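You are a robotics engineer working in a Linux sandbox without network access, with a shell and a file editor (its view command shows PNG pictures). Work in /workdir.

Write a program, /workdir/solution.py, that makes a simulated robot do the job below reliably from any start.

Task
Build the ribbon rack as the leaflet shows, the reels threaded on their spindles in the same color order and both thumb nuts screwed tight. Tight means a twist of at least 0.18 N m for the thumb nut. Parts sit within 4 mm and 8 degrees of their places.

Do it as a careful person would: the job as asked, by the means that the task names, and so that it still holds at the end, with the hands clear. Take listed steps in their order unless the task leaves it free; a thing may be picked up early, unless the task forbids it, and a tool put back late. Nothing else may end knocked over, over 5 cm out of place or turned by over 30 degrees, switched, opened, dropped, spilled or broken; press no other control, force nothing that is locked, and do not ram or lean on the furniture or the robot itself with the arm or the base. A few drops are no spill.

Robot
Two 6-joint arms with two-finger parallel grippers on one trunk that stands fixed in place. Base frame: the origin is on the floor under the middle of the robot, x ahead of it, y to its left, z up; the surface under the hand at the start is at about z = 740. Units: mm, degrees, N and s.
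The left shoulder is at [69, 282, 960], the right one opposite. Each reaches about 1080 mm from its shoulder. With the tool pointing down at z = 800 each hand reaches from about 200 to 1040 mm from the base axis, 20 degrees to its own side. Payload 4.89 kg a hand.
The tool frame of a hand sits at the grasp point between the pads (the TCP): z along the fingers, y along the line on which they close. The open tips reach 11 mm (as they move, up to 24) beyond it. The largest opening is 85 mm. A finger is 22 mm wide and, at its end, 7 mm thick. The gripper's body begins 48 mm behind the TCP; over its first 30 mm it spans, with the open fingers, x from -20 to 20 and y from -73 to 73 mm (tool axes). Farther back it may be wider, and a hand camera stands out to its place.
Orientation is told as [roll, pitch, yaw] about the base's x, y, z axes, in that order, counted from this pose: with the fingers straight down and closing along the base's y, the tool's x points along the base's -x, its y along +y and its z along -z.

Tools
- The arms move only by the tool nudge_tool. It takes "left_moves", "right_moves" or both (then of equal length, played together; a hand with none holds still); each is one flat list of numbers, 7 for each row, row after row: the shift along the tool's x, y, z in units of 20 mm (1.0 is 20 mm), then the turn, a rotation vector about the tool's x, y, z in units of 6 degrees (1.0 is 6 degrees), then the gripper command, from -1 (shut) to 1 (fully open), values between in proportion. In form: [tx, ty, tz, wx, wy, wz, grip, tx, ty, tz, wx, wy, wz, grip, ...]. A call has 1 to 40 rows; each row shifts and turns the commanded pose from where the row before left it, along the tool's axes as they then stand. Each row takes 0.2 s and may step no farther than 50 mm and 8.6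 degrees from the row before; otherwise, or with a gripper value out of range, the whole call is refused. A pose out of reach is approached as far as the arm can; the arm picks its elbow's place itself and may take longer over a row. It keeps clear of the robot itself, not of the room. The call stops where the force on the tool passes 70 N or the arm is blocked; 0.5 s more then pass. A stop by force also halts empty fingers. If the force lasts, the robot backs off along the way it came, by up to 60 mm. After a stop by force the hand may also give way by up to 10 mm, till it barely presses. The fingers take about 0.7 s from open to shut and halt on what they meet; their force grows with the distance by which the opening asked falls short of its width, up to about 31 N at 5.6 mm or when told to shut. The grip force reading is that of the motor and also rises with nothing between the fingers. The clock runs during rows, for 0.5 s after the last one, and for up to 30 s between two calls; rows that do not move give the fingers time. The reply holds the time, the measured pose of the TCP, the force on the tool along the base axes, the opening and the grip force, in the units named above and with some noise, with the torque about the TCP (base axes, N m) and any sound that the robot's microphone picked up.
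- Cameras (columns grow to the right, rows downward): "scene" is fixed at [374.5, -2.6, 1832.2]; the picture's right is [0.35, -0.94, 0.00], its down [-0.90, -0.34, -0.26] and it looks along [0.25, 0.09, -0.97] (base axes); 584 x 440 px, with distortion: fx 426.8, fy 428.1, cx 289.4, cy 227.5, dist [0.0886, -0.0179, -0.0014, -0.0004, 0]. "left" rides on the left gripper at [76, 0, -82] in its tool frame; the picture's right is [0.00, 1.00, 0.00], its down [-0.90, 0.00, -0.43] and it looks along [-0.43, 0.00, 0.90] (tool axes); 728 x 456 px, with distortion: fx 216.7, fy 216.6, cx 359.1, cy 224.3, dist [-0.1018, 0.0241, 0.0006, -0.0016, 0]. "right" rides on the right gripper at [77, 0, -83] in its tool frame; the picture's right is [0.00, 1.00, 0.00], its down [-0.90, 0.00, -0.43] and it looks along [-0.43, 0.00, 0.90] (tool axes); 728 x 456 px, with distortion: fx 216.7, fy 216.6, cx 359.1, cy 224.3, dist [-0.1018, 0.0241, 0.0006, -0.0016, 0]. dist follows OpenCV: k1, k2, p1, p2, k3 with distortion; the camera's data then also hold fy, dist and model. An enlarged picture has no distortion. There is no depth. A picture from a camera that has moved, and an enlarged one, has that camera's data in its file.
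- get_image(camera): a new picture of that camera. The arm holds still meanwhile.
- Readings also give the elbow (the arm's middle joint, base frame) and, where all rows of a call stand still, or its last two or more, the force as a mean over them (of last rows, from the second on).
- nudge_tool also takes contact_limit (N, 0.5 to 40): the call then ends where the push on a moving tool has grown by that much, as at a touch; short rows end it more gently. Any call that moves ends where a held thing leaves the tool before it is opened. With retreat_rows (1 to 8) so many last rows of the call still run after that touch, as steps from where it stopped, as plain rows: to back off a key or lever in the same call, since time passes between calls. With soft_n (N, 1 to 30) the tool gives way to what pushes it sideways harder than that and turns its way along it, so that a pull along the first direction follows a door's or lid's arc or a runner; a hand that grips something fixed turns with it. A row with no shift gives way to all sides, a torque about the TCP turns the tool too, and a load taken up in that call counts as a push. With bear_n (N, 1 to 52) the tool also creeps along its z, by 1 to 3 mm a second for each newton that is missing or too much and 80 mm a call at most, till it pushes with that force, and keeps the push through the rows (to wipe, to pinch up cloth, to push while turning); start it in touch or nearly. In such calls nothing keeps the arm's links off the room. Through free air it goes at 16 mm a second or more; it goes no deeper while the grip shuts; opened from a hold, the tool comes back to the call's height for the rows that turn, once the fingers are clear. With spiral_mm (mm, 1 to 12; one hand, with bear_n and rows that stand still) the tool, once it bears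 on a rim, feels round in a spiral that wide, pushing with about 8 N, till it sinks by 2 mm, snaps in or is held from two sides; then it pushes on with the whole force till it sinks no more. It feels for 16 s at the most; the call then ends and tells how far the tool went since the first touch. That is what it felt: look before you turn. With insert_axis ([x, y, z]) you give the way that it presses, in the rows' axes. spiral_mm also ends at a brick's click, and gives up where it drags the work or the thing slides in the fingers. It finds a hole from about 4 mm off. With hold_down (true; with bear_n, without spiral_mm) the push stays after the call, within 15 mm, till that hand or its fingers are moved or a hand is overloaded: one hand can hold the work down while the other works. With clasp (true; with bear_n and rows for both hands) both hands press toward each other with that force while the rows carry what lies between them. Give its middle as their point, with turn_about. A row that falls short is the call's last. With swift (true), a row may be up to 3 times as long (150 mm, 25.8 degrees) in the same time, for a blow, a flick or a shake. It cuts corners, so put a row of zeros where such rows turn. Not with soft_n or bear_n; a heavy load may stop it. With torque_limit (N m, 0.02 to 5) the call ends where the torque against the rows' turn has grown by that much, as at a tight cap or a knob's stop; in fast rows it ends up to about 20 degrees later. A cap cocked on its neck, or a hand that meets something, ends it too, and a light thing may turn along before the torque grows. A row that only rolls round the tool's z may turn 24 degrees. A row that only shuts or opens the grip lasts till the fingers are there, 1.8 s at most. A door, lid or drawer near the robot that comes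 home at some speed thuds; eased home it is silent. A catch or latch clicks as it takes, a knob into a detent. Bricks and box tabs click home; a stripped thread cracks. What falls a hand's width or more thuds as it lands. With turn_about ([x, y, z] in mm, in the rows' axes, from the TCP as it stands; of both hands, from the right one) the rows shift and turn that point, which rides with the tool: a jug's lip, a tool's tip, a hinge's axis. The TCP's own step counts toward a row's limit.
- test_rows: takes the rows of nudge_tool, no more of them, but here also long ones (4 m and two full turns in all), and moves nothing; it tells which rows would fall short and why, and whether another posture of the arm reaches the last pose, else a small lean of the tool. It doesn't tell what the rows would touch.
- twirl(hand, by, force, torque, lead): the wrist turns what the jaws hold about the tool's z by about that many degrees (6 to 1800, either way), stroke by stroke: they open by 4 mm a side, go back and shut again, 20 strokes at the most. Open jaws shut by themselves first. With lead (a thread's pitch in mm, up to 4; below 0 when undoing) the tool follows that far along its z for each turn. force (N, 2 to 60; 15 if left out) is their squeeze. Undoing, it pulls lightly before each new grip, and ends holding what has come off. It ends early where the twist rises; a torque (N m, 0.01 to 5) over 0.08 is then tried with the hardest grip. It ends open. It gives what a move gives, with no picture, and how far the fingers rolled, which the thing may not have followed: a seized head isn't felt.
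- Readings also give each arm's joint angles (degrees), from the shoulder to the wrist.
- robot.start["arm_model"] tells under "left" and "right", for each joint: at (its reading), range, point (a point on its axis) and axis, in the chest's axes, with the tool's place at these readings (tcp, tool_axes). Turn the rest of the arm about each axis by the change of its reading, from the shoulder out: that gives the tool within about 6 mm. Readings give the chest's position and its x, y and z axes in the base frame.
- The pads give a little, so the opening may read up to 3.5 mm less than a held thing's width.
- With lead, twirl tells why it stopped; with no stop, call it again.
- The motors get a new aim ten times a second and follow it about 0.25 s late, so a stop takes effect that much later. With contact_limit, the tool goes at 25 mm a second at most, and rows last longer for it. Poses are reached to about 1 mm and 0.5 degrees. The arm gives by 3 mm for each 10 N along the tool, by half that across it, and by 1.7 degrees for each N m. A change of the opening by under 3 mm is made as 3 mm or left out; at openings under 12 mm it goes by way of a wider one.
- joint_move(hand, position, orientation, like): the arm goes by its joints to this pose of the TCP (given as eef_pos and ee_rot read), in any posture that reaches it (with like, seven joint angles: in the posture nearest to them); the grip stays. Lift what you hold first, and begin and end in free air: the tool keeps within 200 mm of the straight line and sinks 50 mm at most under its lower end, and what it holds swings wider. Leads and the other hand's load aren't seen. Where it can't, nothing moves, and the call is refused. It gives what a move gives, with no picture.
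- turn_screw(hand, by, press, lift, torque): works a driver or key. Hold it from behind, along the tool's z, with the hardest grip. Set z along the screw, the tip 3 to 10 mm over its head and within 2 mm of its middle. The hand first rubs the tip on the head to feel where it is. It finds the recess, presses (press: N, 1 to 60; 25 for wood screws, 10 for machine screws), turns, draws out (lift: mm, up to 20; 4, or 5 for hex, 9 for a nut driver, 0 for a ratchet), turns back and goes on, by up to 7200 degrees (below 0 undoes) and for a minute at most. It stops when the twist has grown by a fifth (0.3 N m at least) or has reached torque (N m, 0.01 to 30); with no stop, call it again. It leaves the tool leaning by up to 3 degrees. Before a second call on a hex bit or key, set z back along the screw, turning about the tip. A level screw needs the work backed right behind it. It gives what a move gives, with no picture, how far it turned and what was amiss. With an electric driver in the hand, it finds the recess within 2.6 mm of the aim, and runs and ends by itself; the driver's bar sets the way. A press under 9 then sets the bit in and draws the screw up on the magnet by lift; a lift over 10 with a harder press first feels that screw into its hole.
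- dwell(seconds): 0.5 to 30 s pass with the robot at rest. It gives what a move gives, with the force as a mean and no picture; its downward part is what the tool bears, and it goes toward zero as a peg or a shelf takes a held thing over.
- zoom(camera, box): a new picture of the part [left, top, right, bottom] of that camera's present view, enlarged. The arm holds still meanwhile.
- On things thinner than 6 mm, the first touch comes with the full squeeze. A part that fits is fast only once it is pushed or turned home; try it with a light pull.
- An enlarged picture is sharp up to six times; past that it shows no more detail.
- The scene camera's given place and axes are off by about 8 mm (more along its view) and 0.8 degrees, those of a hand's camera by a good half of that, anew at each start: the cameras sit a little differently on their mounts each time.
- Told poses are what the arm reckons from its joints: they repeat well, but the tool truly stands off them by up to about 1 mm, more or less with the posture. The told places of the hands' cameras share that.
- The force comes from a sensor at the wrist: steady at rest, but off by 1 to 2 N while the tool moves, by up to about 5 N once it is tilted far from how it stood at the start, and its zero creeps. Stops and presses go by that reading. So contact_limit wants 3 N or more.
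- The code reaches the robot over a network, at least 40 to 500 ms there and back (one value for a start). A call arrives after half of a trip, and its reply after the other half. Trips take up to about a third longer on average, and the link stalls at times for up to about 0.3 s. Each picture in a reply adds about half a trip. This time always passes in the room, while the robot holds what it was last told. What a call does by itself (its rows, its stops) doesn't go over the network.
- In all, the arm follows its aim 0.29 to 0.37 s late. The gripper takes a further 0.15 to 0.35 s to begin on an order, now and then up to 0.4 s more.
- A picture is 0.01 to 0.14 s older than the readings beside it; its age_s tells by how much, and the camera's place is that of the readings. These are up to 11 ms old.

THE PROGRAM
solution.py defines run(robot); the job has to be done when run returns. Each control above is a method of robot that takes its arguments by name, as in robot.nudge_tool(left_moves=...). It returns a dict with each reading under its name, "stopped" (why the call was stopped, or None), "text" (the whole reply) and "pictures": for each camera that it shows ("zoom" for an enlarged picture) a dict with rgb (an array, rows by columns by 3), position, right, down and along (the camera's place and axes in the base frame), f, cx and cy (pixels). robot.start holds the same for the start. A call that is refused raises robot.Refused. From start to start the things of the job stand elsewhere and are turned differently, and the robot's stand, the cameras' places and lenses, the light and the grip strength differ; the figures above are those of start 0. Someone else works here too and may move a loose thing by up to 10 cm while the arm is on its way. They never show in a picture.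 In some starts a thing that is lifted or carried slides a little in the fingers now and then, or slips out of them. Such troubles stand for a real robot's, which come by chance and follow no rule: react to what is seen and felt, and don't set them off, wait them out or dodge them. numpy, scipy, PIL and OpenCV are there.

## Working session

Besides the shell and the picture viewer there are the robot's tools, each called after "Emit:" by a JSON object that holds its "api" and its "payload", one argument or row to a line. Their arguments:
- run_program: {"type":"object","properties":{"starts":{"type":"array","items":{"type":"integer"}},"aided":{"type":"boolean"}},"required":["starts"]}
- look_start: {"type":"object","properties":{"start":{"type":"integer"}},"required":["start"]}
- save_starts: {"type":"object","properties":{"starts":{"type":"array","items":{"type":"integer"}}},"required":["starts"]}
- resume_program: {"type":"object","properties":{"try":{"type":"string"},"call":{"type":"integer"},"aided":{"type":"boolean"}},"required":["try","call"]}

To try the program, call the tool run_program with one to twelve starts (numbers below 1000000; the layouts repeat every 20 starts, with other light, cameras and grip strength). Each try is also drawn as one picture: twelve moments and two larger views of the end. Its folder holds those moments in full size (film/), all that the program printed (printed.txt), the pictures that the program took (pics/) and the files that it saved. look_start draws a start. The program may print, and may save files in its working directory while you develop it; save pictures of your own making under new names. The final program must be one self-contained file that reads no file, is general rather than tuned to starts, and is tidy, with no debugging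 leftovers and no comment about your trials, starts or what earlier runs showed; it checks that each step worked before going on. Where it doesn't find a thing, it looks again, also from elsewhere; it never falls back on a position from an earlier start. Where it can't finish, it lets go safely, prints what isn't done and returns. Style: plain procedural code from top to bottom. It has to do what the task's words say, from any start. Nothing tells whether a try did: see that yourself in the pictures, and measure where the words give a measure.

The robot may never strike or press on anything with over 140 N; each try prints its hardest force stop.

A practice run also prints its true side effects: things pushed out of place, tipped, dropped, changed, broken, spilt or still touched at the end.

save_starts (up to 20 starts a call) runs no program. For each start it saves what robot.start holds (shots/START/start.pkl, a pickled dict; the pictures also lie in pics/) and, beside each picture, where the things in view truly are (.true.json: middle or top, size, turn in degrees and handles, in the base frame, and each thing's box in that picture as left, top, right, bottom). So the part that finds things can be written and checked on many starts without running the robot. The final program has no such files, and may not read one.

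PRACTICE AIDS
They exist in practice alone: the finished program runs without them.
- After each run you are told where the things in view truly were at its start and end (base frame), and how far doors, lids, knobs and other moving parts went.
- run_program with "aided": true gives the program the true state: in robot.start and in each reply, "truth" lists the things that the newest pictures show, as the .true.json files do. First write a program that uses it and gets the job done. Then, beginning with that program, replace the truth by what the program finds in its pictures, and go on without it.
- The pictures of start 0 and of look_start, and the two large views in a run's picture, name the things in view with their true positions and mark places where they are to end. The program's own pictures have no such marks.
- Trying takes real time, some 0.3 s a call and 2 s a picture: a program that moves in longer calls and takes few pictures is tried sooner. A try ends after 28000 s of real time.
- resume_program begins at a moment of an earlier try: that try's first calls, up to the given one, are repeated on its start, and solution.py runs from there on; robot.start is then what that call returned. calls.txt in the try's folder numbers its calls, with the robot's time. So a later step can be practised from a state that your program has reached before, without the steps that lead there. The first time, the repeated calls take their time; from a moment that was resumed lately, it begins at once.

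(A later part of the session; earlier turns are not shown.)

```bash
cd /workdir && cat src/40_motion.py src/50_survey.py
```

```text
# ---------------------------------------------------------------- the robot

HANDS = ("left", "right")
OTHER = {"left": "right", "right": "left"}
SIGN = {"left": 1, "right": -1}
world = {}


class Setback(Exception):
    """A step went wrong and can be tried again."""


def command(name, **arguments):
    """Calls one of the robot's controls and keeps its readings."""
    try:
        reply = getattr(world["robot"], name)(**arguments)
    except world["robot"].Refused as refusal:
        raise Setback(f"{name} was refused: {refusal}")
    if "left_eef_pos" in reply:
        world["reading"] = reply
    return reply


def read_pose(hand):
    pose = frame(world["reading"][hand + "_eef_pos"])
    pose[:3, :3] = Rotation.from_euler("xyz", world["reading"][hand + "_ee_rot"], degrees=True).as_matrix()
    return pose @ spin(y=180)


def read_gap(hand):
    return world["reading"][hand + "_finger_gap"]


def arm_state(hand, pose):
    """For a tool pose: the arm's heading, its forearm's end from the shoulder, the tool's lean and its roll."""
    wrist = apply(pose, (0, 0, -242)) - world["shoulder"][hand]
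    heading = np.arctan2(wrist[1], wrist[0]) + SIGN[hand] * np.arcsin(min(1, 134 / np.hypot(*wrist[:2])))
    normal = np.array([-np.sin(heading), np.cos(heading), 0])
    forearm = wrist - 100 * unit(np.cross(pose[:3, 2], normal))
    lean = turned_onto((0, 0, -1), pose[:3, 2])
    roll = (yaw_of(inverse(lean) @ pose @ spin(y=180)) - np.degrees(heading) + 180) % 360 - 180
    return np.degrees(heading), forearm - normal * (forearm @ normal), turn_of(lean), roll


def stretch(hand, pose):
    return np.linalg.norm(arm_state(hand, pose)[1])


def wrist_roll(hand, pose):
    return abs(arm_state(hand, pose)[3])


def reachable(hand, *poses):
    """Whether the arm gets to all these poses, with its forearm clear of the wall on the right."""
    return all(230 < np.linalg.norm(forearm) < 808 and abs(roll) < 160
               and world["shoulder"][hand][1] + forearm[1] > world["fence"]
               for _, forearm, _, roll in (arm_state(hand, pose) for pose in poses))


def between(hand, start, end, step, turn, ease):
    """Poses along a straight line; the wrist rolls the way round that its joint allows."""
    (heading0, _, lean0, roll0), (heading1, _, lean1, roll1) = arm_state(hand, start), arm_state(hand, end)
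    yaw0, yaw1 = heading0 + roll0, heading1 + roll1
    count = max(distance(start, end) / step, np.hypot(yaw1 - yaw0, np.linalg.norm(lean1 - lean0)) / turn, 1)
    ramp = 2 if ease else 0
    count = int(np.ceil(count - 1e-6)) + ramp
    speeds = np.minimum(np.minimum(np.arange(count), np.arange(count)[::-1]) + 1, ramp + 1)
    return [frame((1 - k) * start[:3, 3] + k * end[:3, 3], (1 - k) * lean0 + k * lean1)
            @ hand_pose((0, 0, 0), (1 - k) * yaw0 + k * yaw1) for k in np.cumsum(speeds) / speeds.sum()]


def lose(hand):
    """Notes that the hand's part has fallen, and where to look for it first."""
    part, world["held"][hand] = world["held"][hand], None
    below = (read_pose(hand) @ part["grip"])[:2, 3] - part["pose"][:2, 3]
    world["things"].append(dict(part, pose=shift(*below) @ part["pose"], views=[], score=1.0))
    world["threaded"] = [colour for colour in world["threaded"] if colour not in part["reels"]]
    raise Setback(f"the {part['kind']} slipped out of the {hand} hand")


def lag(hand):
    """How far the hand is from its commanded pose, with a degree counted as 3 mm."""
    error = inverse(world["aim"][hand]) @ read_pose(hand)
    return max(np.linalg.norm(error[:3, 3]), 3 * np.linalg.norm(turn_of(error)))


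def rows_for(hand, poses):
    """The rows that lead from the hand's commanded pose through these poses."""
    steps = [inverse(before) @ after for before, after in zip([world["aim"][hand], *poses], poses)]
    grip = world["opening"][hand] / 42.5 - 1
    return {hand + "_moves": [float(x) for step in steps for x in (*step[:3, 3] / 20, *turn_of(step) / 6, grip)]}


def path(hand, waypoints, step, turn, ease):
    """Poses along straight lines from the hand's commanded pose through the waypoints."""
    return [pose for start, end in zip([world["aim"][hand], *waypoints], waypoints)
            for pose in between(hand, start, end, step, turn, ease)]


def can_follow(hand, *waypoints):
    """Whether the robot reckons that the hand could go through these poses."""
    rows = rows_for(hand, path(hand, waypoints, 150, 20, ease=False))
    return "fall short" not in command("test_rows", **rows)["text"]


def play(hand, poses, **options):
    """Sends the hand through these poses, one a row. Returns why it was stopped, or None."""
    for first in range(0, len(poses), 40):
        batch = poses[first:first + 40]
        reply = command("nudge_tool", **rows_for(hand, batch), **options)
        stopped, world["aim"][hand] = reply["stopped"], batch[-1]
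        if "out of reach" in reply["text"] and lag(hand) > 5:
            stopped = "it is out of reach"
        if stopped or "bear_n" in options:
            # A touch or a push changes the commanded position, but not the commanded attitude.
            world["aim"][hand] = frame((read_pose(hand) - batch[-1])[:3, 3]) @ batch[-1]
            if not options or lag(hand) > 5:
                world["aim"][hand] = read_pose(hand)
        for holder, part in world["held"].items():
            if part and read_gap(holder) < max(part["gap"] - 5, part["gap"] / 3):
                lose(holder)
        if stopped:
            return stopped
    return None


def move(hand, *waypoints, step=40.0, turn=8.2, slack=5.0):
    """Moves through free air by way of these poses; the rows' drift is made up where it exceeds the slack."""
    stopped = play(hand, path(hand, waypoints, step, turn, ease=True) + [waypoints[-1]])
    if not stopped and lag(hand) > slack:
        force = np.linalg.norm(command("dwell", seconds=1.0)[hand + "_ft_force"])
        short = lag(hand)
        if short > slack and force > 8:
            stopped = "it presses on something"
        elif short > slack:
            world["aim"][hand] = read_pose(hand)
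            stopped = "it fell short" if short > 15 else play(hand, path(hand, waypoints[-1:], 10, 4, ease=True))
    if stopped:
        raise Setback(f"the {hand} hand did not get there: {stopped}")


def at_height(hand, pose, z):
    """The pose raised to this height, and drawn toward the shoulder as far as the arm's reach asks."""
    inward = unit((world["shoulder"][hand] - pose[:3, 3]) * [1, 1, 0])
    raised = [frame(k * inward + (0, 0, z - pose[2, 3])) @ pose for k in range(0, 100, 5)]
    return next((pose for pose in raised if stretch(hand, pose) < 810), raised[0])


def travel(hand, goal, height, step=40.0):
    """Moves up to this height at least, across, and down to the goal."""
    start = world["aim"][hand]
    waypoints = [at_height(hand, start, height)] if start[2, 3] < height - 1 else []
    waypoints += [at_height(hand, goal, height)] if goal[2, 3] < height - 1 else []
    move(hand, *waypoints, goal, step=step, slack=2.5)


def feel(hand, goal, limit, step=4.0):
    """Moves straight to the goal, but stops at a touch. Returns how far it still is from the goal."""
    stopped = play(hand, path(hand, [goal], step, 2, ease=False), contact_limit=limit)
    return max(distance(read_pose(hand), goal), 0.01) if stopped else 0.0


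def set_opening(hand, opening):
    world["opening"][hand] = float(np.clip(opening, 0, 85))
    play(hand, [world["aim"][hand]])


# ---------------------------------------------------------------- the hands' cameras

def take_picture(hand, box=None):
    """A view from the hand's camera, enlarged to the box if there is one."""
    if box is None:
        picture = command("get_image", camera=hand)["pictures"][hand]
    else:
        picture = command("zoom", camera=hand, box=[int(x) for x in box])["pictures"]["zoom"]
    return make_view(hand, picture)


def make_view(hand, picture):
    """A picture with its camera's calibrated pose, and the tool's pose as the camera's place tells it."""
    told = frame(picture["position"])
    told[:3, :3] = Rotation.from_matrix(np.stack([picture[k] for k in ("right", "down", "along")], 1)).as_matrix()
    mounts = world["mounts"][hand]
    mounts.append(inverse(read_pose(hand)) @ told)
    world["mount"][hand] = frame(np.median([m[:3, 3] for m in mounts], 0), np.median([turn_of(m) for m in mounts], 0))
    tool = told @ inverse(world["mount"][hand])
    return {"image": cv2.GaussianBlur(picture["rgb"].astype(np.float32), (0, 0), 0.7),
            "pose": told @ world["correction"][hand], "tool": tool, "hand": hand,
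            "f": picture["f"], "fy": picture.get("fy", picture["f"]), "cx": picture["cx"], "cy": picture["cy"],
            "dist": picture.get("dist", np.zeros(5)), "blockers": [(gripper_shape(read_gap(hand)), tool)]}


def close_up(hand, points, margin):
    """An enlarged view that shows these base-frame points and a margin (mm) around them."""
    lens = dict(world["lens"][hand], pose=read_pose(hand) @ world["mount"][hand] @ world["correction"][hand])
    height, width = lens["image"].shape[:2]
    around = (np.reshape(points, (-1, 1, 3)) + margin * np.vstack([np.eye(3), -np.eye(3)])).reshape(-1, 3)
    pixels = np.clip(project(lens, around), 0, (width, height))
    half = np.array([width, height]) * np.clip((np.ptp(pixels, axis=0) / (width, height)).max(), 1 / 6, 0.8) / 2
    middle = np.clip((pixels.min(0) + pixels.max(0)) / 2, half, (width, height) - half)
    return take_picture(hand, [*(middle - half), *(middle + half)])


def looking_at(point, away, yaw=0.0, pitch=0.0, slant=10.0):
    """The tool pose from which the camera sees the point from that far, at a slant from the tool's direction."""
    turned = hand_pose((0, 0, 0), yaw, pitch)
    sight = np.array([-np.sin(np.radians(slant)), 0, np.cos(np.radians(slant))])
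    return frame(point) @ turned @ inverse(frame(world["mount"]["left"][:3, 3] + away * sight))


def begin(robot):
    world.clear()
    start = robot.start
    world.update(robot=robot, reading=start, mount={}, fence=-np.inf, mounts={hand: [] for hand in HANDS},
                 correction={hand: np.eye(4) for hand in HANDS})
    world["aim"] = {hand: read_pose(hand) for hand in HANDS}
    world["opening"] = {hand: 85.0 for hand in HANDS}
    world["shoulder"] = {hand: np.add(start["chest position"], start["arm_model"][hand]["point"][0]) for hand in HANDS}
    world["lens"] = {hand: make_view(hand, start["pictures"][hand]) for hand in HANDS}


# ---------------------------------------------------------------- finding the things

def leanings(hand, point):
    """Ever larger turns about the point, that bring a hand over it toward its shoulder or off the wall."""
    outward = unit((point - world["shoulder"][hand]) * [1, 1, 0])
    return [about(point, lean * np.cross(way, (0, 0, 1))) for lean in range(0, 56, 4)
            for way in (outward, (0, -1, 0), unit(outward - (0, 1, 0)))]


def viewpoint(hand, point, away, yaw=0.0, pitch=0.0, slant=10.0, tilt=(0, 0, 0)):
    """A pose over all the things to look at the point from; it leans as far as the arm's reach asks."""
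    for leaning in leanings(hand, point):
        for more in range(0, 200, 10):
            pose = leaning @ about(point, tilt) @ looking_at(point, away + more, yaw, pitch, slant)
            if pose[2, 3] > world["mat"] + 130:
                if reachable(hand, pose):
                    return pose
                break
    raise Setback(f"the {hand} hand cannot look at {np.round(point)}")


def park(hand):
    """Takes the hand out of the other one's way."""
    goal = hand_pose((430, SIGN[hand] * 390, world["mat"] + 240))
    if distance(world["aim"][hand], goal) > 5:
        travel(hand, goal, world["mat"] + 170)


def spot_base():
    """The rough pose of the base, from the first pictures or else from new ones."""
    views = list(world["lens"].values())
    for place in (None, (650, 100), (650, -150), (500, 0), (800, 0), (650, 350), (650, -400)):
        if place:
            hand = "left" if place[1] >= 0 else "right"
            park(OTHER[hand])
            travel(hand, viewpoint(hand, (*place, world["mat"]), 400), world["mat"] + 240)
            views = [take_picture(hand)]
        yaws = np.arange(-180, 180, 2) if place else np.arange(-20, 21, 2)
        found = [hit for view in views for hit in search(
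            view, SHAPES["base"], np.eye(4), world["mat"] + 22, view["tool"][:2, 3] + (80, 0), 400, yaws)]
        score, pose = max(found, key=lambda hit: hit[0], default=(0, None))
        if score > (0.5 if place else 0.58):
            return pose
    raise Setback("the base is nowhere to be seen")


def calibrate(hand, base):
    """Finds how the hand's camera truly sits, from views of the base. Returns the base's pose."""
    shape = SHAPES["base"]
    corners = [a for a, b in shape["lines"][:4]]
    world["correction"][hand] = np.eye(4)
    views, seen = [], []
    for away, yaw, pitch in ((330, 0, 8), (230, 0, -22), (240, -80, 20), (225, 0, 12), (240, 80, 20), (235, 80, -15)):
        travel(hand, viewpoint(hand, base[:3, 3], away, SIGN[hand] * yaw, pitch), base[2, 3] + 120)
        view = close_up(hand, apply(base, corners), 20)
        hits = search(view, shape, np.eye(4), base[2, 3], base[:2, 3], 180, yaw_of(base) + np.arange(-4, 5))
        if hits:
            pose, share = fit([view], shape, hits[0][1], (4, 4, 8, 0.5, 0.5, 1), 8)
            pose, share = fit([view], shape, pose, (2, 2, 2, 0.5, 0.5, 0.5), 3)
            if share > 0.7:
                views.append(view)
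                seen.append(pose)
    if len(views) < 5:
        raise Setback(f"the {hand} camera did not see the base well")

    def arrange(q):
        pose = base @ frame(q[6:9], (0, 0, q[9]))
        return [(view, shape, view["pose"] @ inverse(view["pose"] @ frame(q[:3], q[3:6])) @ pose) for view in views]

    def misfit(q):
        return np.ravel([apply(entry[2], corners) - apply(fitted, corners) for entry, fitted in zip(arrange(q), seen)])

    rough = least_squares(misfit, np.zeros(10)).x
    fine, hits = solve(lambda q: arrange(rough + q), [2, 2, 3, 0.4, 0.4, 0.4, 2, 2, 2, 0.5], 3)
    if np.concatenate(hits).mean() < 0.8:
        raise Setback(f"the views of the {hand} camera do not agree")
    q = rough + fine
    world["correction"][hand] = frame(q[:3], q[3:6])
    return base @ frame(q[6:9], (0, 0, q[9]))


def gap_to(shape, pose, points):
    """The distance from the nearest of the points to the shape's solids (below zero inside)."""
    points = apply(inverse(pose), points)
    beyond = [np.maximum(low - points, points - high) for low, high in shape["boxes"]]
    for axis, centre, radius, half in shape["rods"]:
        offset = points - centre
        beyond.append(np.stack([np.linalg.norm(np.delete(offset, axis, 1), axis=1) - radius,
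                                np.abs(offset[:, axis]) - half], 1))
    return min((np.linalg.norm(np.maximum(b, 0), axis=1) + np.minimum(b.max(1), 0)).min() for b in beyond)
< truncated lines 314-336 >
... *world["built"].values()]
            for piece in pieces(kind, world["base"] @ place, reels)]


def pieces(kind, pose, reels):
    """Shapes and poses of a part and of the reels (colour: the x of its middle) that hang on it."""
    return [(SHAPES[kind], pose)] + [(SHAPES["reel"], shift(z=-1.5) @ pose @ shift(x + 11) @ spin(y=90))
                                     for x in reels.values()]


def held_parts(*hands):
    """Shapes and poses of what these hands hold."""
    return [piece for hand, part in world["held"].items() if part and hand in hands
            for piece in pieces(part["kind"], read_pose(hand) @ part["grip"], part["reels"])]


def ribbon_misfit(views, pose):
    """How far a reel's ring is from each ribbon colour, by the light it takes from the reel's least glaring white."""
    seen = [(colour_at(view, pose, circle(10.5)), colour_at(view, pose, circle(20))) for view in views]
    seen = [pair for pair in seen if pair[0] is not None and pair[1] is not None]
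    if not seen:
        return None
    white, ring = min(seen, key=lambda pair: max(pair[0].max(), 235))
    taken = 1 - (ring + 1) / (white + 1)
    return {name: np.hypot(np.linalg.norm(unit(taken) - unit(1 - np.array(colour))),
                           0.4 * (np.linalg.norm(taken) - np.linalg.norm(1 - np.array(colour))))
            for name, colour in RIBBONS.items()}


def looks_like(kind, view, pose):
    """Whether the colours at this pose suit such a part, or are too washed out to tell."""
    along = np.linspace(-1, 1, 9)[:, None] * [1, 0, 0]
    body = core_points(SHAPES[kind])
    probes = {"reel": (circle(10.5), circle(20)), "nut": (circle(8), circle(0.8)), "hoop": (35 * along,) * 2,
              "spindle": (np.vstack([30 * along + (50, 0, 0), 30 * along - (50, 0, 0)]), 10 * along)}
    first, second = (colour_at(view, pose, points) for points in probes.get(kind, (body, body)))
    if first is None or second is None:
        return False
    if second.min() > WASHED_OUT or kind not in ("reel", "nut") and second.max() > 248:
        return True
    red, yellow = tint(view, first)
    if kind == "reel" and pose[2, 2] < 0.5:
        before, ribbon, after = (colour_at(view, shift(z=26) @ pose, 5 * along + (x, 0, -11)) for x in (-42, 0, 42))
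        return all(beside is not None and np.abs(np.log((beside + 8) / (ribbon + 8))).max() > 0.25
                   for beside in (before, after)) if ribbon is not None else False
    if kind == "reel":
        return (first / (second + 1)).max() > 1.06
    if kind == "nut":
        return red + yellow > 0.7 or (pose[2, 2] > 0.5 and first.sum() > 1.1 * second.sum())
    if kind == "spindle":
        return first[1] > 1.15 * second[1] and tint(view, second).sum() > 0.25
    if kind == "keeper":
        return red > 0.1 and red > 0.7 * yellow
    return red + yellow > (0.3 if kind == "hoop" else 0.15)


def shows_face(view, pose):
    """Whether the view shows a reel's face at this pose: a white ring all round inside a coloured one."""
    facing = unit(apply(inverse(pose), view["pose"][:3, 3]) + (0, 0, 11))[2]
    white, ring = (sample(view, project(view, apply(pose, circle(radius, -22 * (facing < 0))))[None])[0].min(1)
                   for radius in (10.5, 20))
    return abs(facing) > 0.25 and np.percentile(white, 25) > 1.08 * np.percentile(ring, 75)


def over_mat(view, points):
    """The share of these points under which the view shows the mat's colour."""
    colours = sample(view, project(view, points * [1, 1, 0] + [0, 0, world["mat"]])[None])[0]
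    return np.mean(tint(view, colours).sum(1) < 0.25)


def in_own_axes(attitude, spread):
    """Turns a spread along some axes into one along the axes of a thing that has this attitude among them."""
    return np.sqrt(np.square(np.reshape(spread, (2, 3))) @ attitude[:3, :3] ** 2).ravel()


def settle(views, shape, pose, blockers):
    """Fits a shape that rests on the mat, on the table beside it or on something else, level or leaning."""
    hull = apply(pose, hull_points(shape)) - pose[:3, 3]
    on_mat = over_mat(views[0], pose[:3, 3] + hull + 9 * unit(hull * [1, 1, 0])) > 0.8
    sight = unit(pose[:3, 3] - views[0]["pose"][:3, 3])
    trials = [(0, LEVEL, 0)] + [(8, LEVEL, 0.02), (4, LEANING, 0.07)] * (not on_mat or len(views) > 1)
    best = (0, None, 0, None)
    for sink, spread, doubt in trials + [(-3, LEANING, 0.1), (-12, LEANING, 0.1)]:
        if best[0] < (0.88 if sink > 0 or len(views) > 1 else 0.7) - doubt:
            spread = in_own_axes(spin(z=-yaw_of(pose)) @ pose, spread)
            fitted, share = fit(views, shape, frame(sight * sink / -sight[2]) @ pose, spread, 4, blockers)
            best = max(best, (share - doubt, fitted, share, spread), key=lambda trial: trial[0])
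    return best[1:]


def candidates(view, kind, stance, floor, centre, size):
    """The likeliest places (score, pose) of such a part in this stance on a floor, within the square."""
    attitude, height, band, yaws = stance
    shape, rack = SHAPES[kind], rack_parts()
    count = 1 if band < 2 else int(np.ceil(size / 60))
    steps = (2 * np.arange(count) + 1 - count) * size / count
    hits = [hit for x in steps for y in steps for hit in search(
        view, shape, attitude, floor + height, centre[:2] + (x, y), size / count + 30 * (count > 1), yaws, band)]
    hits = [(score, pose) for score, pose in sorted(hits, key=lambda hit: -hit[0])
            if score > 0.4 and looks_like(kind, view, pose)
            and all(gap_to(*part, apply(pose, core_points(shape))) > -2 for part in rack)
            and (floor == world["mat"] or gap_to(*rack[0], pose[None, :3, 3] * [1, 1, 0] + (0, 0, floor)) < 10)]
    return [hit for hit in hits if hit[0] > 0.5 * hits[0][0]][:10 if kind == "reel" and band < 2 else 4]


def detect(views, kind, centre, size, as_delivered=False):
    """The things of this kind that the views show within the square around the centre, the surest first."""
    view, base, found = views[0], world["base"][:3, 3], []
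    areas = [(world["mat"], centre, size)]
    if not as_delivered and np.abs(centre[:2] - base[:2]).max() < size + 80:
        areas.append((base[2], centre, size) if size < 130 else (base[2], base, 130))
    for stance in STANCES[kind][:1 if as_delivered else None]:
        for score, pose in (hit for area in areas for hit in candidates(view, kind, stance, *area)):
            pose, share, spread = settle(views, SHAPES[kind], pose, rack_parts())
            faced = kind == "reel" and any(shows_face(each, pose) for each in views)
            share += 0.12 * faced
            if share > 0.5 and (faced or kind != "reel" or pose[2, 2] > 0.6):
                slant = np.hypot(*unit(pose[:3, 3] - view["pose"][:3, 3])[:2])
                found.append({"kind": kind, "pose": pose, "spread": spread, "share": share, "reels": {},
                              "score": (score + 3 * share) / 4 - 0.1 * slant, "views": views[:2 * len(views) - 2],
                              "misfit": ribbon_misfit(views, pose) if kind == "reel" and pose[2, 2] > 0.6 else None})
    return sorted(found, key=lambda thing: -thing["score"])


def overlap(thing, other):
    return any(gap_to(SHAPES[a["kind"]], a["pose"], apply(b["pose"], core_points(SHAPES[b["kind"]]))) < 2
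               for a, b in ((thing, other), (other, thing)))


def remember(found):
    """Adds things to those that lie about; one gives way to a surer one of its kind, or a much surer other one."""
    kept = []
    for thing in sorted(world["things"] + found, key=lambda thing: -thing["score"]):
        rivals = [other for other in kept if other["kind"] == thing["kind"] or other["score"] > thing["score"] + 0.12]
        if thing["score"] > 0.5 and not any(overlap(thing, other) for other in rivals):
            kept.append(thing)
    world["things"] = kept


def survey(hand, spot, kinds, as_delivered=False):
    """Looks down on this spot (from the base's middle) for things of these kinds."""
    point = world["base"][:3, 3] + (*spot, -22)
    make_room(hand, point)
    travel(hand, viewpoint(hand, point, 320, 0, 10), world["mat"] + 150)
    view = take_picture(hand)
    remember([thing for kind in kinds for thing in detect([view], kind, point + (-30, 0, 0), 250, as_delivered)])


def make_room(hand, point):
    """Sends the other hand aside if it is near the point."""
    other = OTHER[hand]
    pose = world["aim"][other]
    short = 290 - SIGN[other] * (pose[1, 3] - point[1])
    if short > 0 and not world["held"][other]:
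        park(other)
        pose = world["aim"][other]
        short = 290 - SIGN[other] * (pose[1, 3] - point[1])
    if short > 0:
        move(other, shift(y=SIGN[other] * short) @ pose, step=30)


def on_rim(thing):
    return thing["kind"] in ("reel", "nut") and abs(thing["pose"][2, 2]) < 0.6


def middle_of(thing):
    return apply(thing["pose"], hull_points(SHAPES[thing["kind"]]).mean(0))


def likeliest(kind, colour, tried):
    """The known thing that most likely is the part asked for, or None; places tried three times are left out."""
    things = [thing for thing in world["things"] if thing["kind"] == kind
              and np.sum(np.linalg.norm(tried - middle_of(thing), axis=1) < 20) < 3]
    if colour:
        lying = [thing for thing in things if thing["misfit"]]
        wanted = [name for name in RIBBONS if name not in world["threaded"]]
        costs = np.array([[thing["misfit"][name] - thing["score"] for name in wanted] for thing in lying])
        pairs = zip(*linear_sum_assignment(costs.reshape(len(lying), len(wanted))))
        things = [lying[i] for i, j in pairs if wanted[j] == colour] or [t for t in things if not t["misfit"]]
    return max(things, key=lambda thing: thing["score"] - 0.1 * on_rim(thing), default=None)


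def forget(thing):
    world["things"] = [other for other in world["things"] if other is not thing]


def examine(hand, thing):
    """A close look at a thing, from above and from across it. Returns it as it is, or None if it is not there."""
    kind, along = thing["kind"], thing["pose"][:3, 0]
    hull = apply(thing["pose"], hull_points(SHAPES[kind]))
    point, size = hull.mean(0), np.ptp(hull, axis=0).max()
    heading = arm_state(hand, hand_pose(point))[0]
    inward = np.sign(np.cross(along, (0, 0, 1)) @ (np.array([0, 0.5 * world["shoulder"][hand][1], 0]) - point))
    forget(thing)
    make_room(hand, point)
    views = []
    for tilt in (28 * inward * along, (0, 0, 0)):
        travel(hand, viewpoint(hand, point, 140 + 0.5 * size, heading, 8, 5, tilt), world["mat"] + 135)
        views.insert(0, close_up(hand, hull, 18))
    sightings = (other for order in (views, views[::-1]) for other in detect(order, kind, point, 25 + 0.5 * size))
    found = next(([other] for other in sightings
                  if other["share"] > 0.75 and np.linalg.norm((middle_of(other) - point)[:2]) < 22), [])
    if not found or on_rim(found[0]) and abs(found[0]["pose"][:3, 0] @ along) < 0.7:
        remember(found or detect([take_picture(hand)], kind, point, 150))
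        return None
    world["things"] = [other for other in world["things"] if not overlap(other, found[0])] + found
    return found[0]


def room_at(points, spared):
    """The distance from these points to the nearest thing but the spared one."""
    parts = [(SHAPES[thing["kind"]], thing["pose"]) for thing in world["things"]
             if thing is not spared and thing["score"] > 0.65] + world["holders"] + rack_parts()
    return min([gap_to(*part, points) for part in parts if np.linalg.norm(part[1][:3, 3] - points[0]) < 300], default=99)


def tip_over(hand, thing):
    """Lays a reel or a nut that stands on its rim down, toward the side with room, and its top up if it can."""
    radius, middle = hull_points(SHAPES[thing["kind"]])[:, 0].max(), middle_of(thing)
    down = -unit(thing["pose"][:3, 2] * [1, 1, 0])
    way = max((down, -down), key=lambda way: min(room_at(middle + np.outer([1.5 * radius, -25], way), thing), 20)
              + (5 * way @ down if thing["kind"] == "nut" else -0.1 * abs(middle[0] + 30 * way[0] - world["base"][0, 3])))
    tip = middle + (0, 0, 0.6 * radius)
    poses = [leaning @ hand_pose(tip + (0, 0, tip_depth(0)), yaw_of(thing["pose"]) + yaw)
             for leaning in leanings(hand, tip) for yaw in (0, 180)]
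    pose = next((pose for pose in poses if wrist_roll(hand, pose) < 100 and reachable(hand, shift(z=40) @ pose)), None)
    if pose is None:
        raise Setback(f"the {thing['kind']} is out of the {hand} hand's reach")
    before = frame(-(0.3 * radius + 15) * way) @ pose
    world["opening"][hand] = 0
    travel(hand, shift(z=25) @ before, world["mat"] + 135)
    if not feel(hand, before, 5):
        feel(hand, frame(0.4 * radius * way) @ pose, 8)
    move(hand, shift(z=40) @ world["aim"][hand], step=20)
    world["opening"][hand] = 85
    thing.update(pose=frame(middle + 1.4 * radius * way - (0, 0, 5)), views=[])


def locate(kind, colour, choose_hand):
    """Finds a part that lies ready to be gripped, and looks at it closely. Returns the hand that looked and it."""
    tried = np.zeros((0, 3))
    left_free = not world["held"]["left"]
    for spot in [None] + [spot for spot in SEARCH_SPOTS if left_free or spot[1] <= 200]:
        if spot:
            survey("left" if left_free and spot[1] > -60 else "right", spot, [kind])
        for _ in range(3 if spot else 5):
            thing = likeliest(kind, colour, tried)
            if not thing:
                break
            before, tried = tried, np.vstack([tried, middle_of(thing)])
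            hand = choose_hand(middle_of(thing))
            thing = examine(hand, thing)
            if thing and on_rim(thing):
                tip_over(hand, thing)
            elif thing and (not colour or thing is likeliest(kind, colour, before)):
                return hand, thing
    raise Setback(f"no {colour + ' ' if colour else ''}{kind} was found")


def find_base(hand, yaw=0.0):
    """Measures the base anew, from above, with whatever the hand holds."""
    shape = SHAPES["base"]
    corners = [a for a, b in shape["lines"][:4]]
    for attempt in range(3):
        base = world["base"]
        point = apply(base, (-10, 0, 0))
        make_room(hand, point)
        pose = viewpoint(hand, point, 265, yaw_of(base) + yaw, 0, 2 if world["held"][hand] else 10)
        travel(hand, pose, world["mat"] + 185, step=30)
        view = close_up(hand, apply(base, corners), 12)
        blockers = rack_parts()[1:] + held_parts(hand)
        base, share = fit([view], shape, base, (2, 2, 0.7, 0, 0, 0.7), 5, blockers)
        if share > 0.72:
            world["base"] = base
            return view
        hits = search(take_picture(hand), shape, np.eye(4), base[2, 3], base[:2, 3], 290,
                      yaw_of(base) + np.arange(-60, 61, 2))
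        if hits:
            world["base"] = hits[0][1]
    raise Setback("the base cannot be made out")
```

```bash
cd /workdir && sed -n 85,120p src/50_survey.py && cat src/60_handling.py
```

```text
    """The distance from the nearest of the points to the shape's solids (below zero inside)."""
    points = apply(inverse(pose), points)
    beyond = [np.maximum(low - points, points - high) for low, high in shape["boxes"]]
    for axis, centre, radius, half in shape["rods"]:
        offset = points - centre
        beyond.append(np.stack([np.linalg.norm(np.delete(offset, axis, 1), axis=1) - radius,
                                np.abs(offset[:, axis]) - half], 1))
    return min((np.linalg.norm(np.maximum(b, 0), axis=1) + np.minimum(b.max(1), 0)).min() for b in beyond)


def core_points(shape):
    """A few points well inside the shape's solids."""
    points = [low + k * (high - low) for low, high in shape["boxes"] for k in (0.3, 0.5, 0.7)]
    for axis, centre, radius, half in shape["rods"]:
        size = np.where(np.arange(3) == axis, half, radius)
        points += [centre + 0.6 * size * way for way in np.vstack([np.eye(3), -np.eye(3)])]
    return np.array(points)


def hull_points(shape):
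    """The corners of boxes round the shape's solids."""
    boxes = list(shape["boxes"])
    for axis, centre, radius, half in shape["rods"] + [(*ring, 0) for ring in shape["rings"]]:
        size = np.where(np.arange(3) == axis, half, radius)
        boxes.append((centre - size, centre + size))
    return np.array([np.where(corner, low, high) for low, high in boxes for corner in np.ndindex(2, 2, 2)])


def rack_parts():
    """Shapes and poses of the base and of what is built onto it."""
    return [piece for kind, place, reels in [("base", np.eye(4), {}), *world["built"].values()]
            for piece in pieces(kind, world["base"] @ place, reels)]


def pieces(kind, pose, reels):
    """Shapes and poses of a part and of the reels (colour: the x of its middle) that hang on it."""


# ---------------------------------------------------------------- picking and placing

def gripper_points(gap):
    """Points on the outside of the gripper and its camera."""
    camera = make_shape([((55, -24, -115), (102, 24, -68))])
    tips = [(x, s * (gap / 2 + y), tip_depth(gap)) for x in (-5, 0, 5) for y in (0, 7.5) for s in (-1, 1)]
    return np.vstack([hull_points(gripper_shape(gap)), hull_points(camera), tips])


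def grip_pose(kind, roll, yaw, pitch, end=1):
    """The tool's pose in the frame of a part that it grips."""
    width, _, (x, y, z) = GRIPS[kind][roll]
    return frame((end * x, y, z), (roll, 0, 0)) @ hand_pose((0, 0, 0), yaw, pitch) @ shift(z=-tip_depth(width))


def gets_to(hand, places, grip):
    """Whether the hand can bring a part in this grip to one of the places, if there are any."""
    return not places or any(reachable(hand, place @ grip, shift(z=50) @ place @ grip) for place in places)


def choose_grip(hand, thing, grips, opening):
    """Of the grips (cost, pose in the thing's frame), a handy one with room for the fingers."""
    options = []
    for cost, grip in grips:
        pose = thing["pose"] @ grip
        if reachable(hand, pose, shift(z=60) @ pose):
            points = apply(pose, gripper_points(opening))
            cost += wrist_roll(hand, pose) / 60 - min(room_at(points, thing), 8)
            if points[:, 2].min() < world["mat"] + 1:
                cost += 8 * over_mat(thing["views"][0], points[points[:, 2] < world["mat"] + 4])
            options.append((cost, grip))
    if not options:
        raise Setback(f"the {thing['kind']} is out of the {hand} hand's reach")
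    return min(options, key=lambda option: option[0])[1]


def grasp(hand, thing, roll, grip):
    """Shuts the fingers on a thing and checks that they hold it; a round thing gets its x along the pads."""
    width, opening, _ = GRIPS[thing["kind"]][roll]
    set_opening(hand, 0)
    if not max(width - 4.5, 1.5) < read_gap(hand) < width + 2.5:
        set_opening(hand, opening)
        raise Setback(f"the fingers missed the {thing['kind']}")
    if not SHAPES[thing["kind"]]["free"][5]:
        grip = spin(z=-yaw_of(grip @ spin(y=180))) @ grip
    world["held"][hand] = dict(thing, roll=roll, grip=inverse(grip), gap=read_gap(hand), setbacks=0)


def pick(hand, thing, grips, roll=0):
    """Takes a thing that has been examined, and lifts it."""
    kind, shape = thing["kind"], SHAPES[thing["kind"]]
    opening = GRIPS[kind][roll][1]
    thing["score"] -= 0.1
    grip = choose_grip(hand, thing, grips, opening)
    up = (thing["pose"] @ spin(x=roll))[:3, 2]
    hull = apply(thing["pose"], hull_points(shape))
    depth = (hull @ up).max() - apply(thing["pose"], GRIPS[kind][roll][2]) @ up
    world["opening"][hand] = min(opening + 20, 85)
    travel(hand, frame((depth + 24) * up) @ thing["pose"] @ grip, world["mat"] + 135)
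    near = close_up(hand, hull, 6)
    blockers = rack_parts() + world["holders"] + pieces(kind, thing["pose"], thing["reels"])[1:]
    pose, _ = fit(thing["views"] + [near], shape, thing["pose"], thing["spread"], 4, blockers)
    if fit([near], shape, pose, (0.7, 0.7, 0.3, 0, 0, 0), 2, blockers)[1] < 0.5:
        raise Setback(f"the {kind} is no longer where it was")
    floor = min(world["mat"], apply(pose, hull_points(shape))[:, 2].min())
    sunk = floor + 0.8 - apply(pose @ grip, gripper_points(GRIPS[kind][roll][0]))[:, 2].min()
    grip = inverse(pose) @ shift(z=max(sunk, 0)) @ pose @ grip
    goal = world["aim"][hand] @ inverse(near["tool"]) @ pose @ grip
    world["opening"][hand] = opening
    move(hand, frame((depth + 8) * up) @ goal)
    short = feel(hand, goal, 6)
    if short > max(0.3 * depth, 2.5):
        raise Setback(f"the fingers met something on the way to the {kind}")
    if short:
        move(hand, shift(z=1.2) @ world["aim"][hand])
    grasp(hand, dict(thing, pose=pose), roll, inverse(pose) @ read_pose(hand))
    forget(thing)
    if kind in HOLDERS and roll == 0 and pose[2, 3] > world["mat"] + 13 and distance(pose, world["base"]) > 130:
        world["holders"].append((HOLDERS[kind], pose))
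    move(hand, shift(z=30) @ world["aim"][hand], step=12)


def fit_held(views, part, pose, spread, reach, blockers):
    """Fits a held part, and the reels that may slide along it. Returns share, pose, reels and their shares."""
    free = np.flatnonzero(SHAPES[part["kind"]]["free"])

    def unpack(q):
        six = np.zeros(6)
        six[free] = q[:len(free)]
        reels = {colour: x + slid for (colour, x), slid in zip(part["reels"].items(), q[len(free):])}
        return pose @ frame(six[:3], six[3:]), reels

    q, hits = solve(lambda q: [(view, *piece) for view in views for piece in pieces(part["kind"], *unpack(q))],
                    [*spread[free]] + [1.5] * len(part["reels"]), reach, blockers)
    count = 1 + len(part["reels"])
    shares = {colour: np.concatenate(hits[k::count] + [[0.6]]).mean() for k, colour in enumerate(part["reels"], 1)}
    return (np.concatenate(hits).mean(), *unpack(q), shares)


def measure_held(hand, both=False):
    """Finds how the held part sits in the fingers now, with one camera or both. Returns the part's pose."""
    part = world["held"][hand]
    hull = np.vstack([apply(pose, hull_points(shape)) for shape, pose in held_parts(hand)])
    views = [close_up(camera, hull, 8) for camera in (hand, OTHER[hand])[:1 + both]]
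    tool = views[0]["tool"]
    best = (0.55, None)
    for reach, loose, doubt in ((2, 0.15, 0), (4, 1, 0.04), (9, 3, 0.06))[both:]:
        if best[0] < 0.88 - doubt:
            play = (2.5 * loose, 1, 2.5 * loose, 3 if part["kind"] == "hoop" else 0.7, 3 * loose, 1)
            share, *result = fit_held(views, part, tool @ part["grip"], in_own_axes(part["grip"], play), reach,
                                      views[0]["blockers"] + held_parts(OTHER[hand]))
            best = max(best, (share - doubt, (loose, *result)), key=lambda trial: trial[0])
    if not best[1]:
        raise Setback(f"the {part['kind']} cannot be made out in the fingers")
    loose, pose, part["found"], part["seen"] = best[1]
    if part["kind"] == "reel":
        part["misfit"] = ribbon_misfit(views, pose)
    if loose >= 1:
        part["grip"] = inverse(tool) @ pose
    return pose


def line_up(hand, target, tolerance, both=False):
    """Brings the held part to the target pose, by what the cameras show. Returns the pose that it has then."""
    part = world["held"][hand]
    hull = hull_points(SHAPES[part["kind"]])
    move(hand, target @ inverse(part["grip"]), step=20, turn=7)
    for attempt in range(4):
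        pose = measure_held(hand, both)
        error = apply(target, hull) - apply(pose, hull)
        if attempt == 3 or np.all(np.abs(error) < tolerance):
            return pose
        goal = target @ inverse(pose) @ world["aim"][hand]
        move(hand, shift(z=3) @ goal, goal, step=10)


def lower(hand, pose, seat, limit=5.0):
    """Lowers the held part from its pose till it rests. Returns how far over the seat it came to rest."""
    start = read_pose(hand)[2, 3]
    drop = pose[2, 3] - seat[2, 3]
    feel(hand, shift(z=-drop - 2.5) @ world["aim"][hand], limit, 1.3)
    return drop - (start - read_pose(hand)[2, 3])


def let_go(hand, rise=45.0):
    """Opens the fingers round the held part and draws them straight back."""
    part, world["held"][hand] = world["held"][hand], None
    set_opening(hand, GRIPS[part["kind"]][part["roll"]][1])
    move(hand, world["aim"][hand] @ shift(z=-rise), step=15)


def insert(hand, seat, hover, tolerance=(0.7, 0.6, 1.5)):
    """Lowers the held part into its seat from so high above it, and tries a little aside where it catches."""
    for x, y in ((0, 0), (0, 0), (0, 0.9), (0, -0.9), (1.1, 0), (-1.1, 0)):
        pose = line_up(hand, shift(x, y, hover) @ seat, tolerance)
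        high = lower(hand, pose, seat)
        if high < 4:
            return
        move(hand, shift(z=hover - high + 2) @ world["aim"][hand], step=10)
    raise Setback(f"the {world['held'][hand]['kind']} does not go home")


def carry(hand, target):
    """Carries the held part over the rack to above the target."""
    part = world["held"][hand]
    hang = read_pose(hand)[2, 3] - min(apply(pose, hull_points(shape))[:, 2].min() for shape, pose in held_parts(hand))
    make_room(hand, target[:3, 3])
    travel(hand, target @ inverse(part["grip"]), world["mat"] + 112 + max(hang, 25), step=30)


def facing(hand, place, turns):
    """Of a place's equal attitudes (turns), the one that suits the hand with the part as it is held."""
    grip = inverse(world["held"][hand]["grip"])
    options = [place @ turn for turn in turns if gets_to(hand, [place @ turn], grip)]
    if not options:
        raise Setback(f"the {hand} hand does not reach the place")
    return min(options, key=lambda pose: wrist_roll(hand, pose @ grip))


def gauge(hand):
    """Measures the held part with both cameras, the other hand's looking at its flank."""
    other = OTHER[hand]
    pose = facing(hand, frame(world["base"][:3, 3] + (-120, 0, 135)), EITHER_WAY)
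    carry(hand, pose)
    travel(other, viewpoint(other, pose[:3, 3], 290, 0, 8, 8, (-50 * SIGN[other], 0, 0)), world["mat"] + 200, step=30)
    measure_held(hand, both=True)
    park(other)


def put_down(hand):
    """Lays the held part on a free spot of the mat."""
    part = world["held"][hand]
    spots = [world["base"][:3, 3] + (x, SIGN[hand] * y, -22) for x in range(-130, 40, 20) for y in range(190, 380, 20)]
    spot = max(spots, key=lambda spot: min(room_at(spot[None] + (0, 0, 10), None), 95))
    rest = facing(hand, frame(spot), [turn @ spin(x=-part["roll"]) for turn in ANY_WAY])
    hull = np.vstack([apply(pose, hull_points(shape)) for shape, pose in pieces(part["kind"], rest, part["reels"])])
    rest = shift(z=world["mat"] - hull[:, 2].min()) @ rest
    carry(hand, shift(z=110) @ rest)
    feel(hand, shift(z=-8) @ rest @ inverse(part["grip"]), 5)
    let_go(hand)
    world["things"].append(dict(part, pose=rest, views=[], score=1.0))
```

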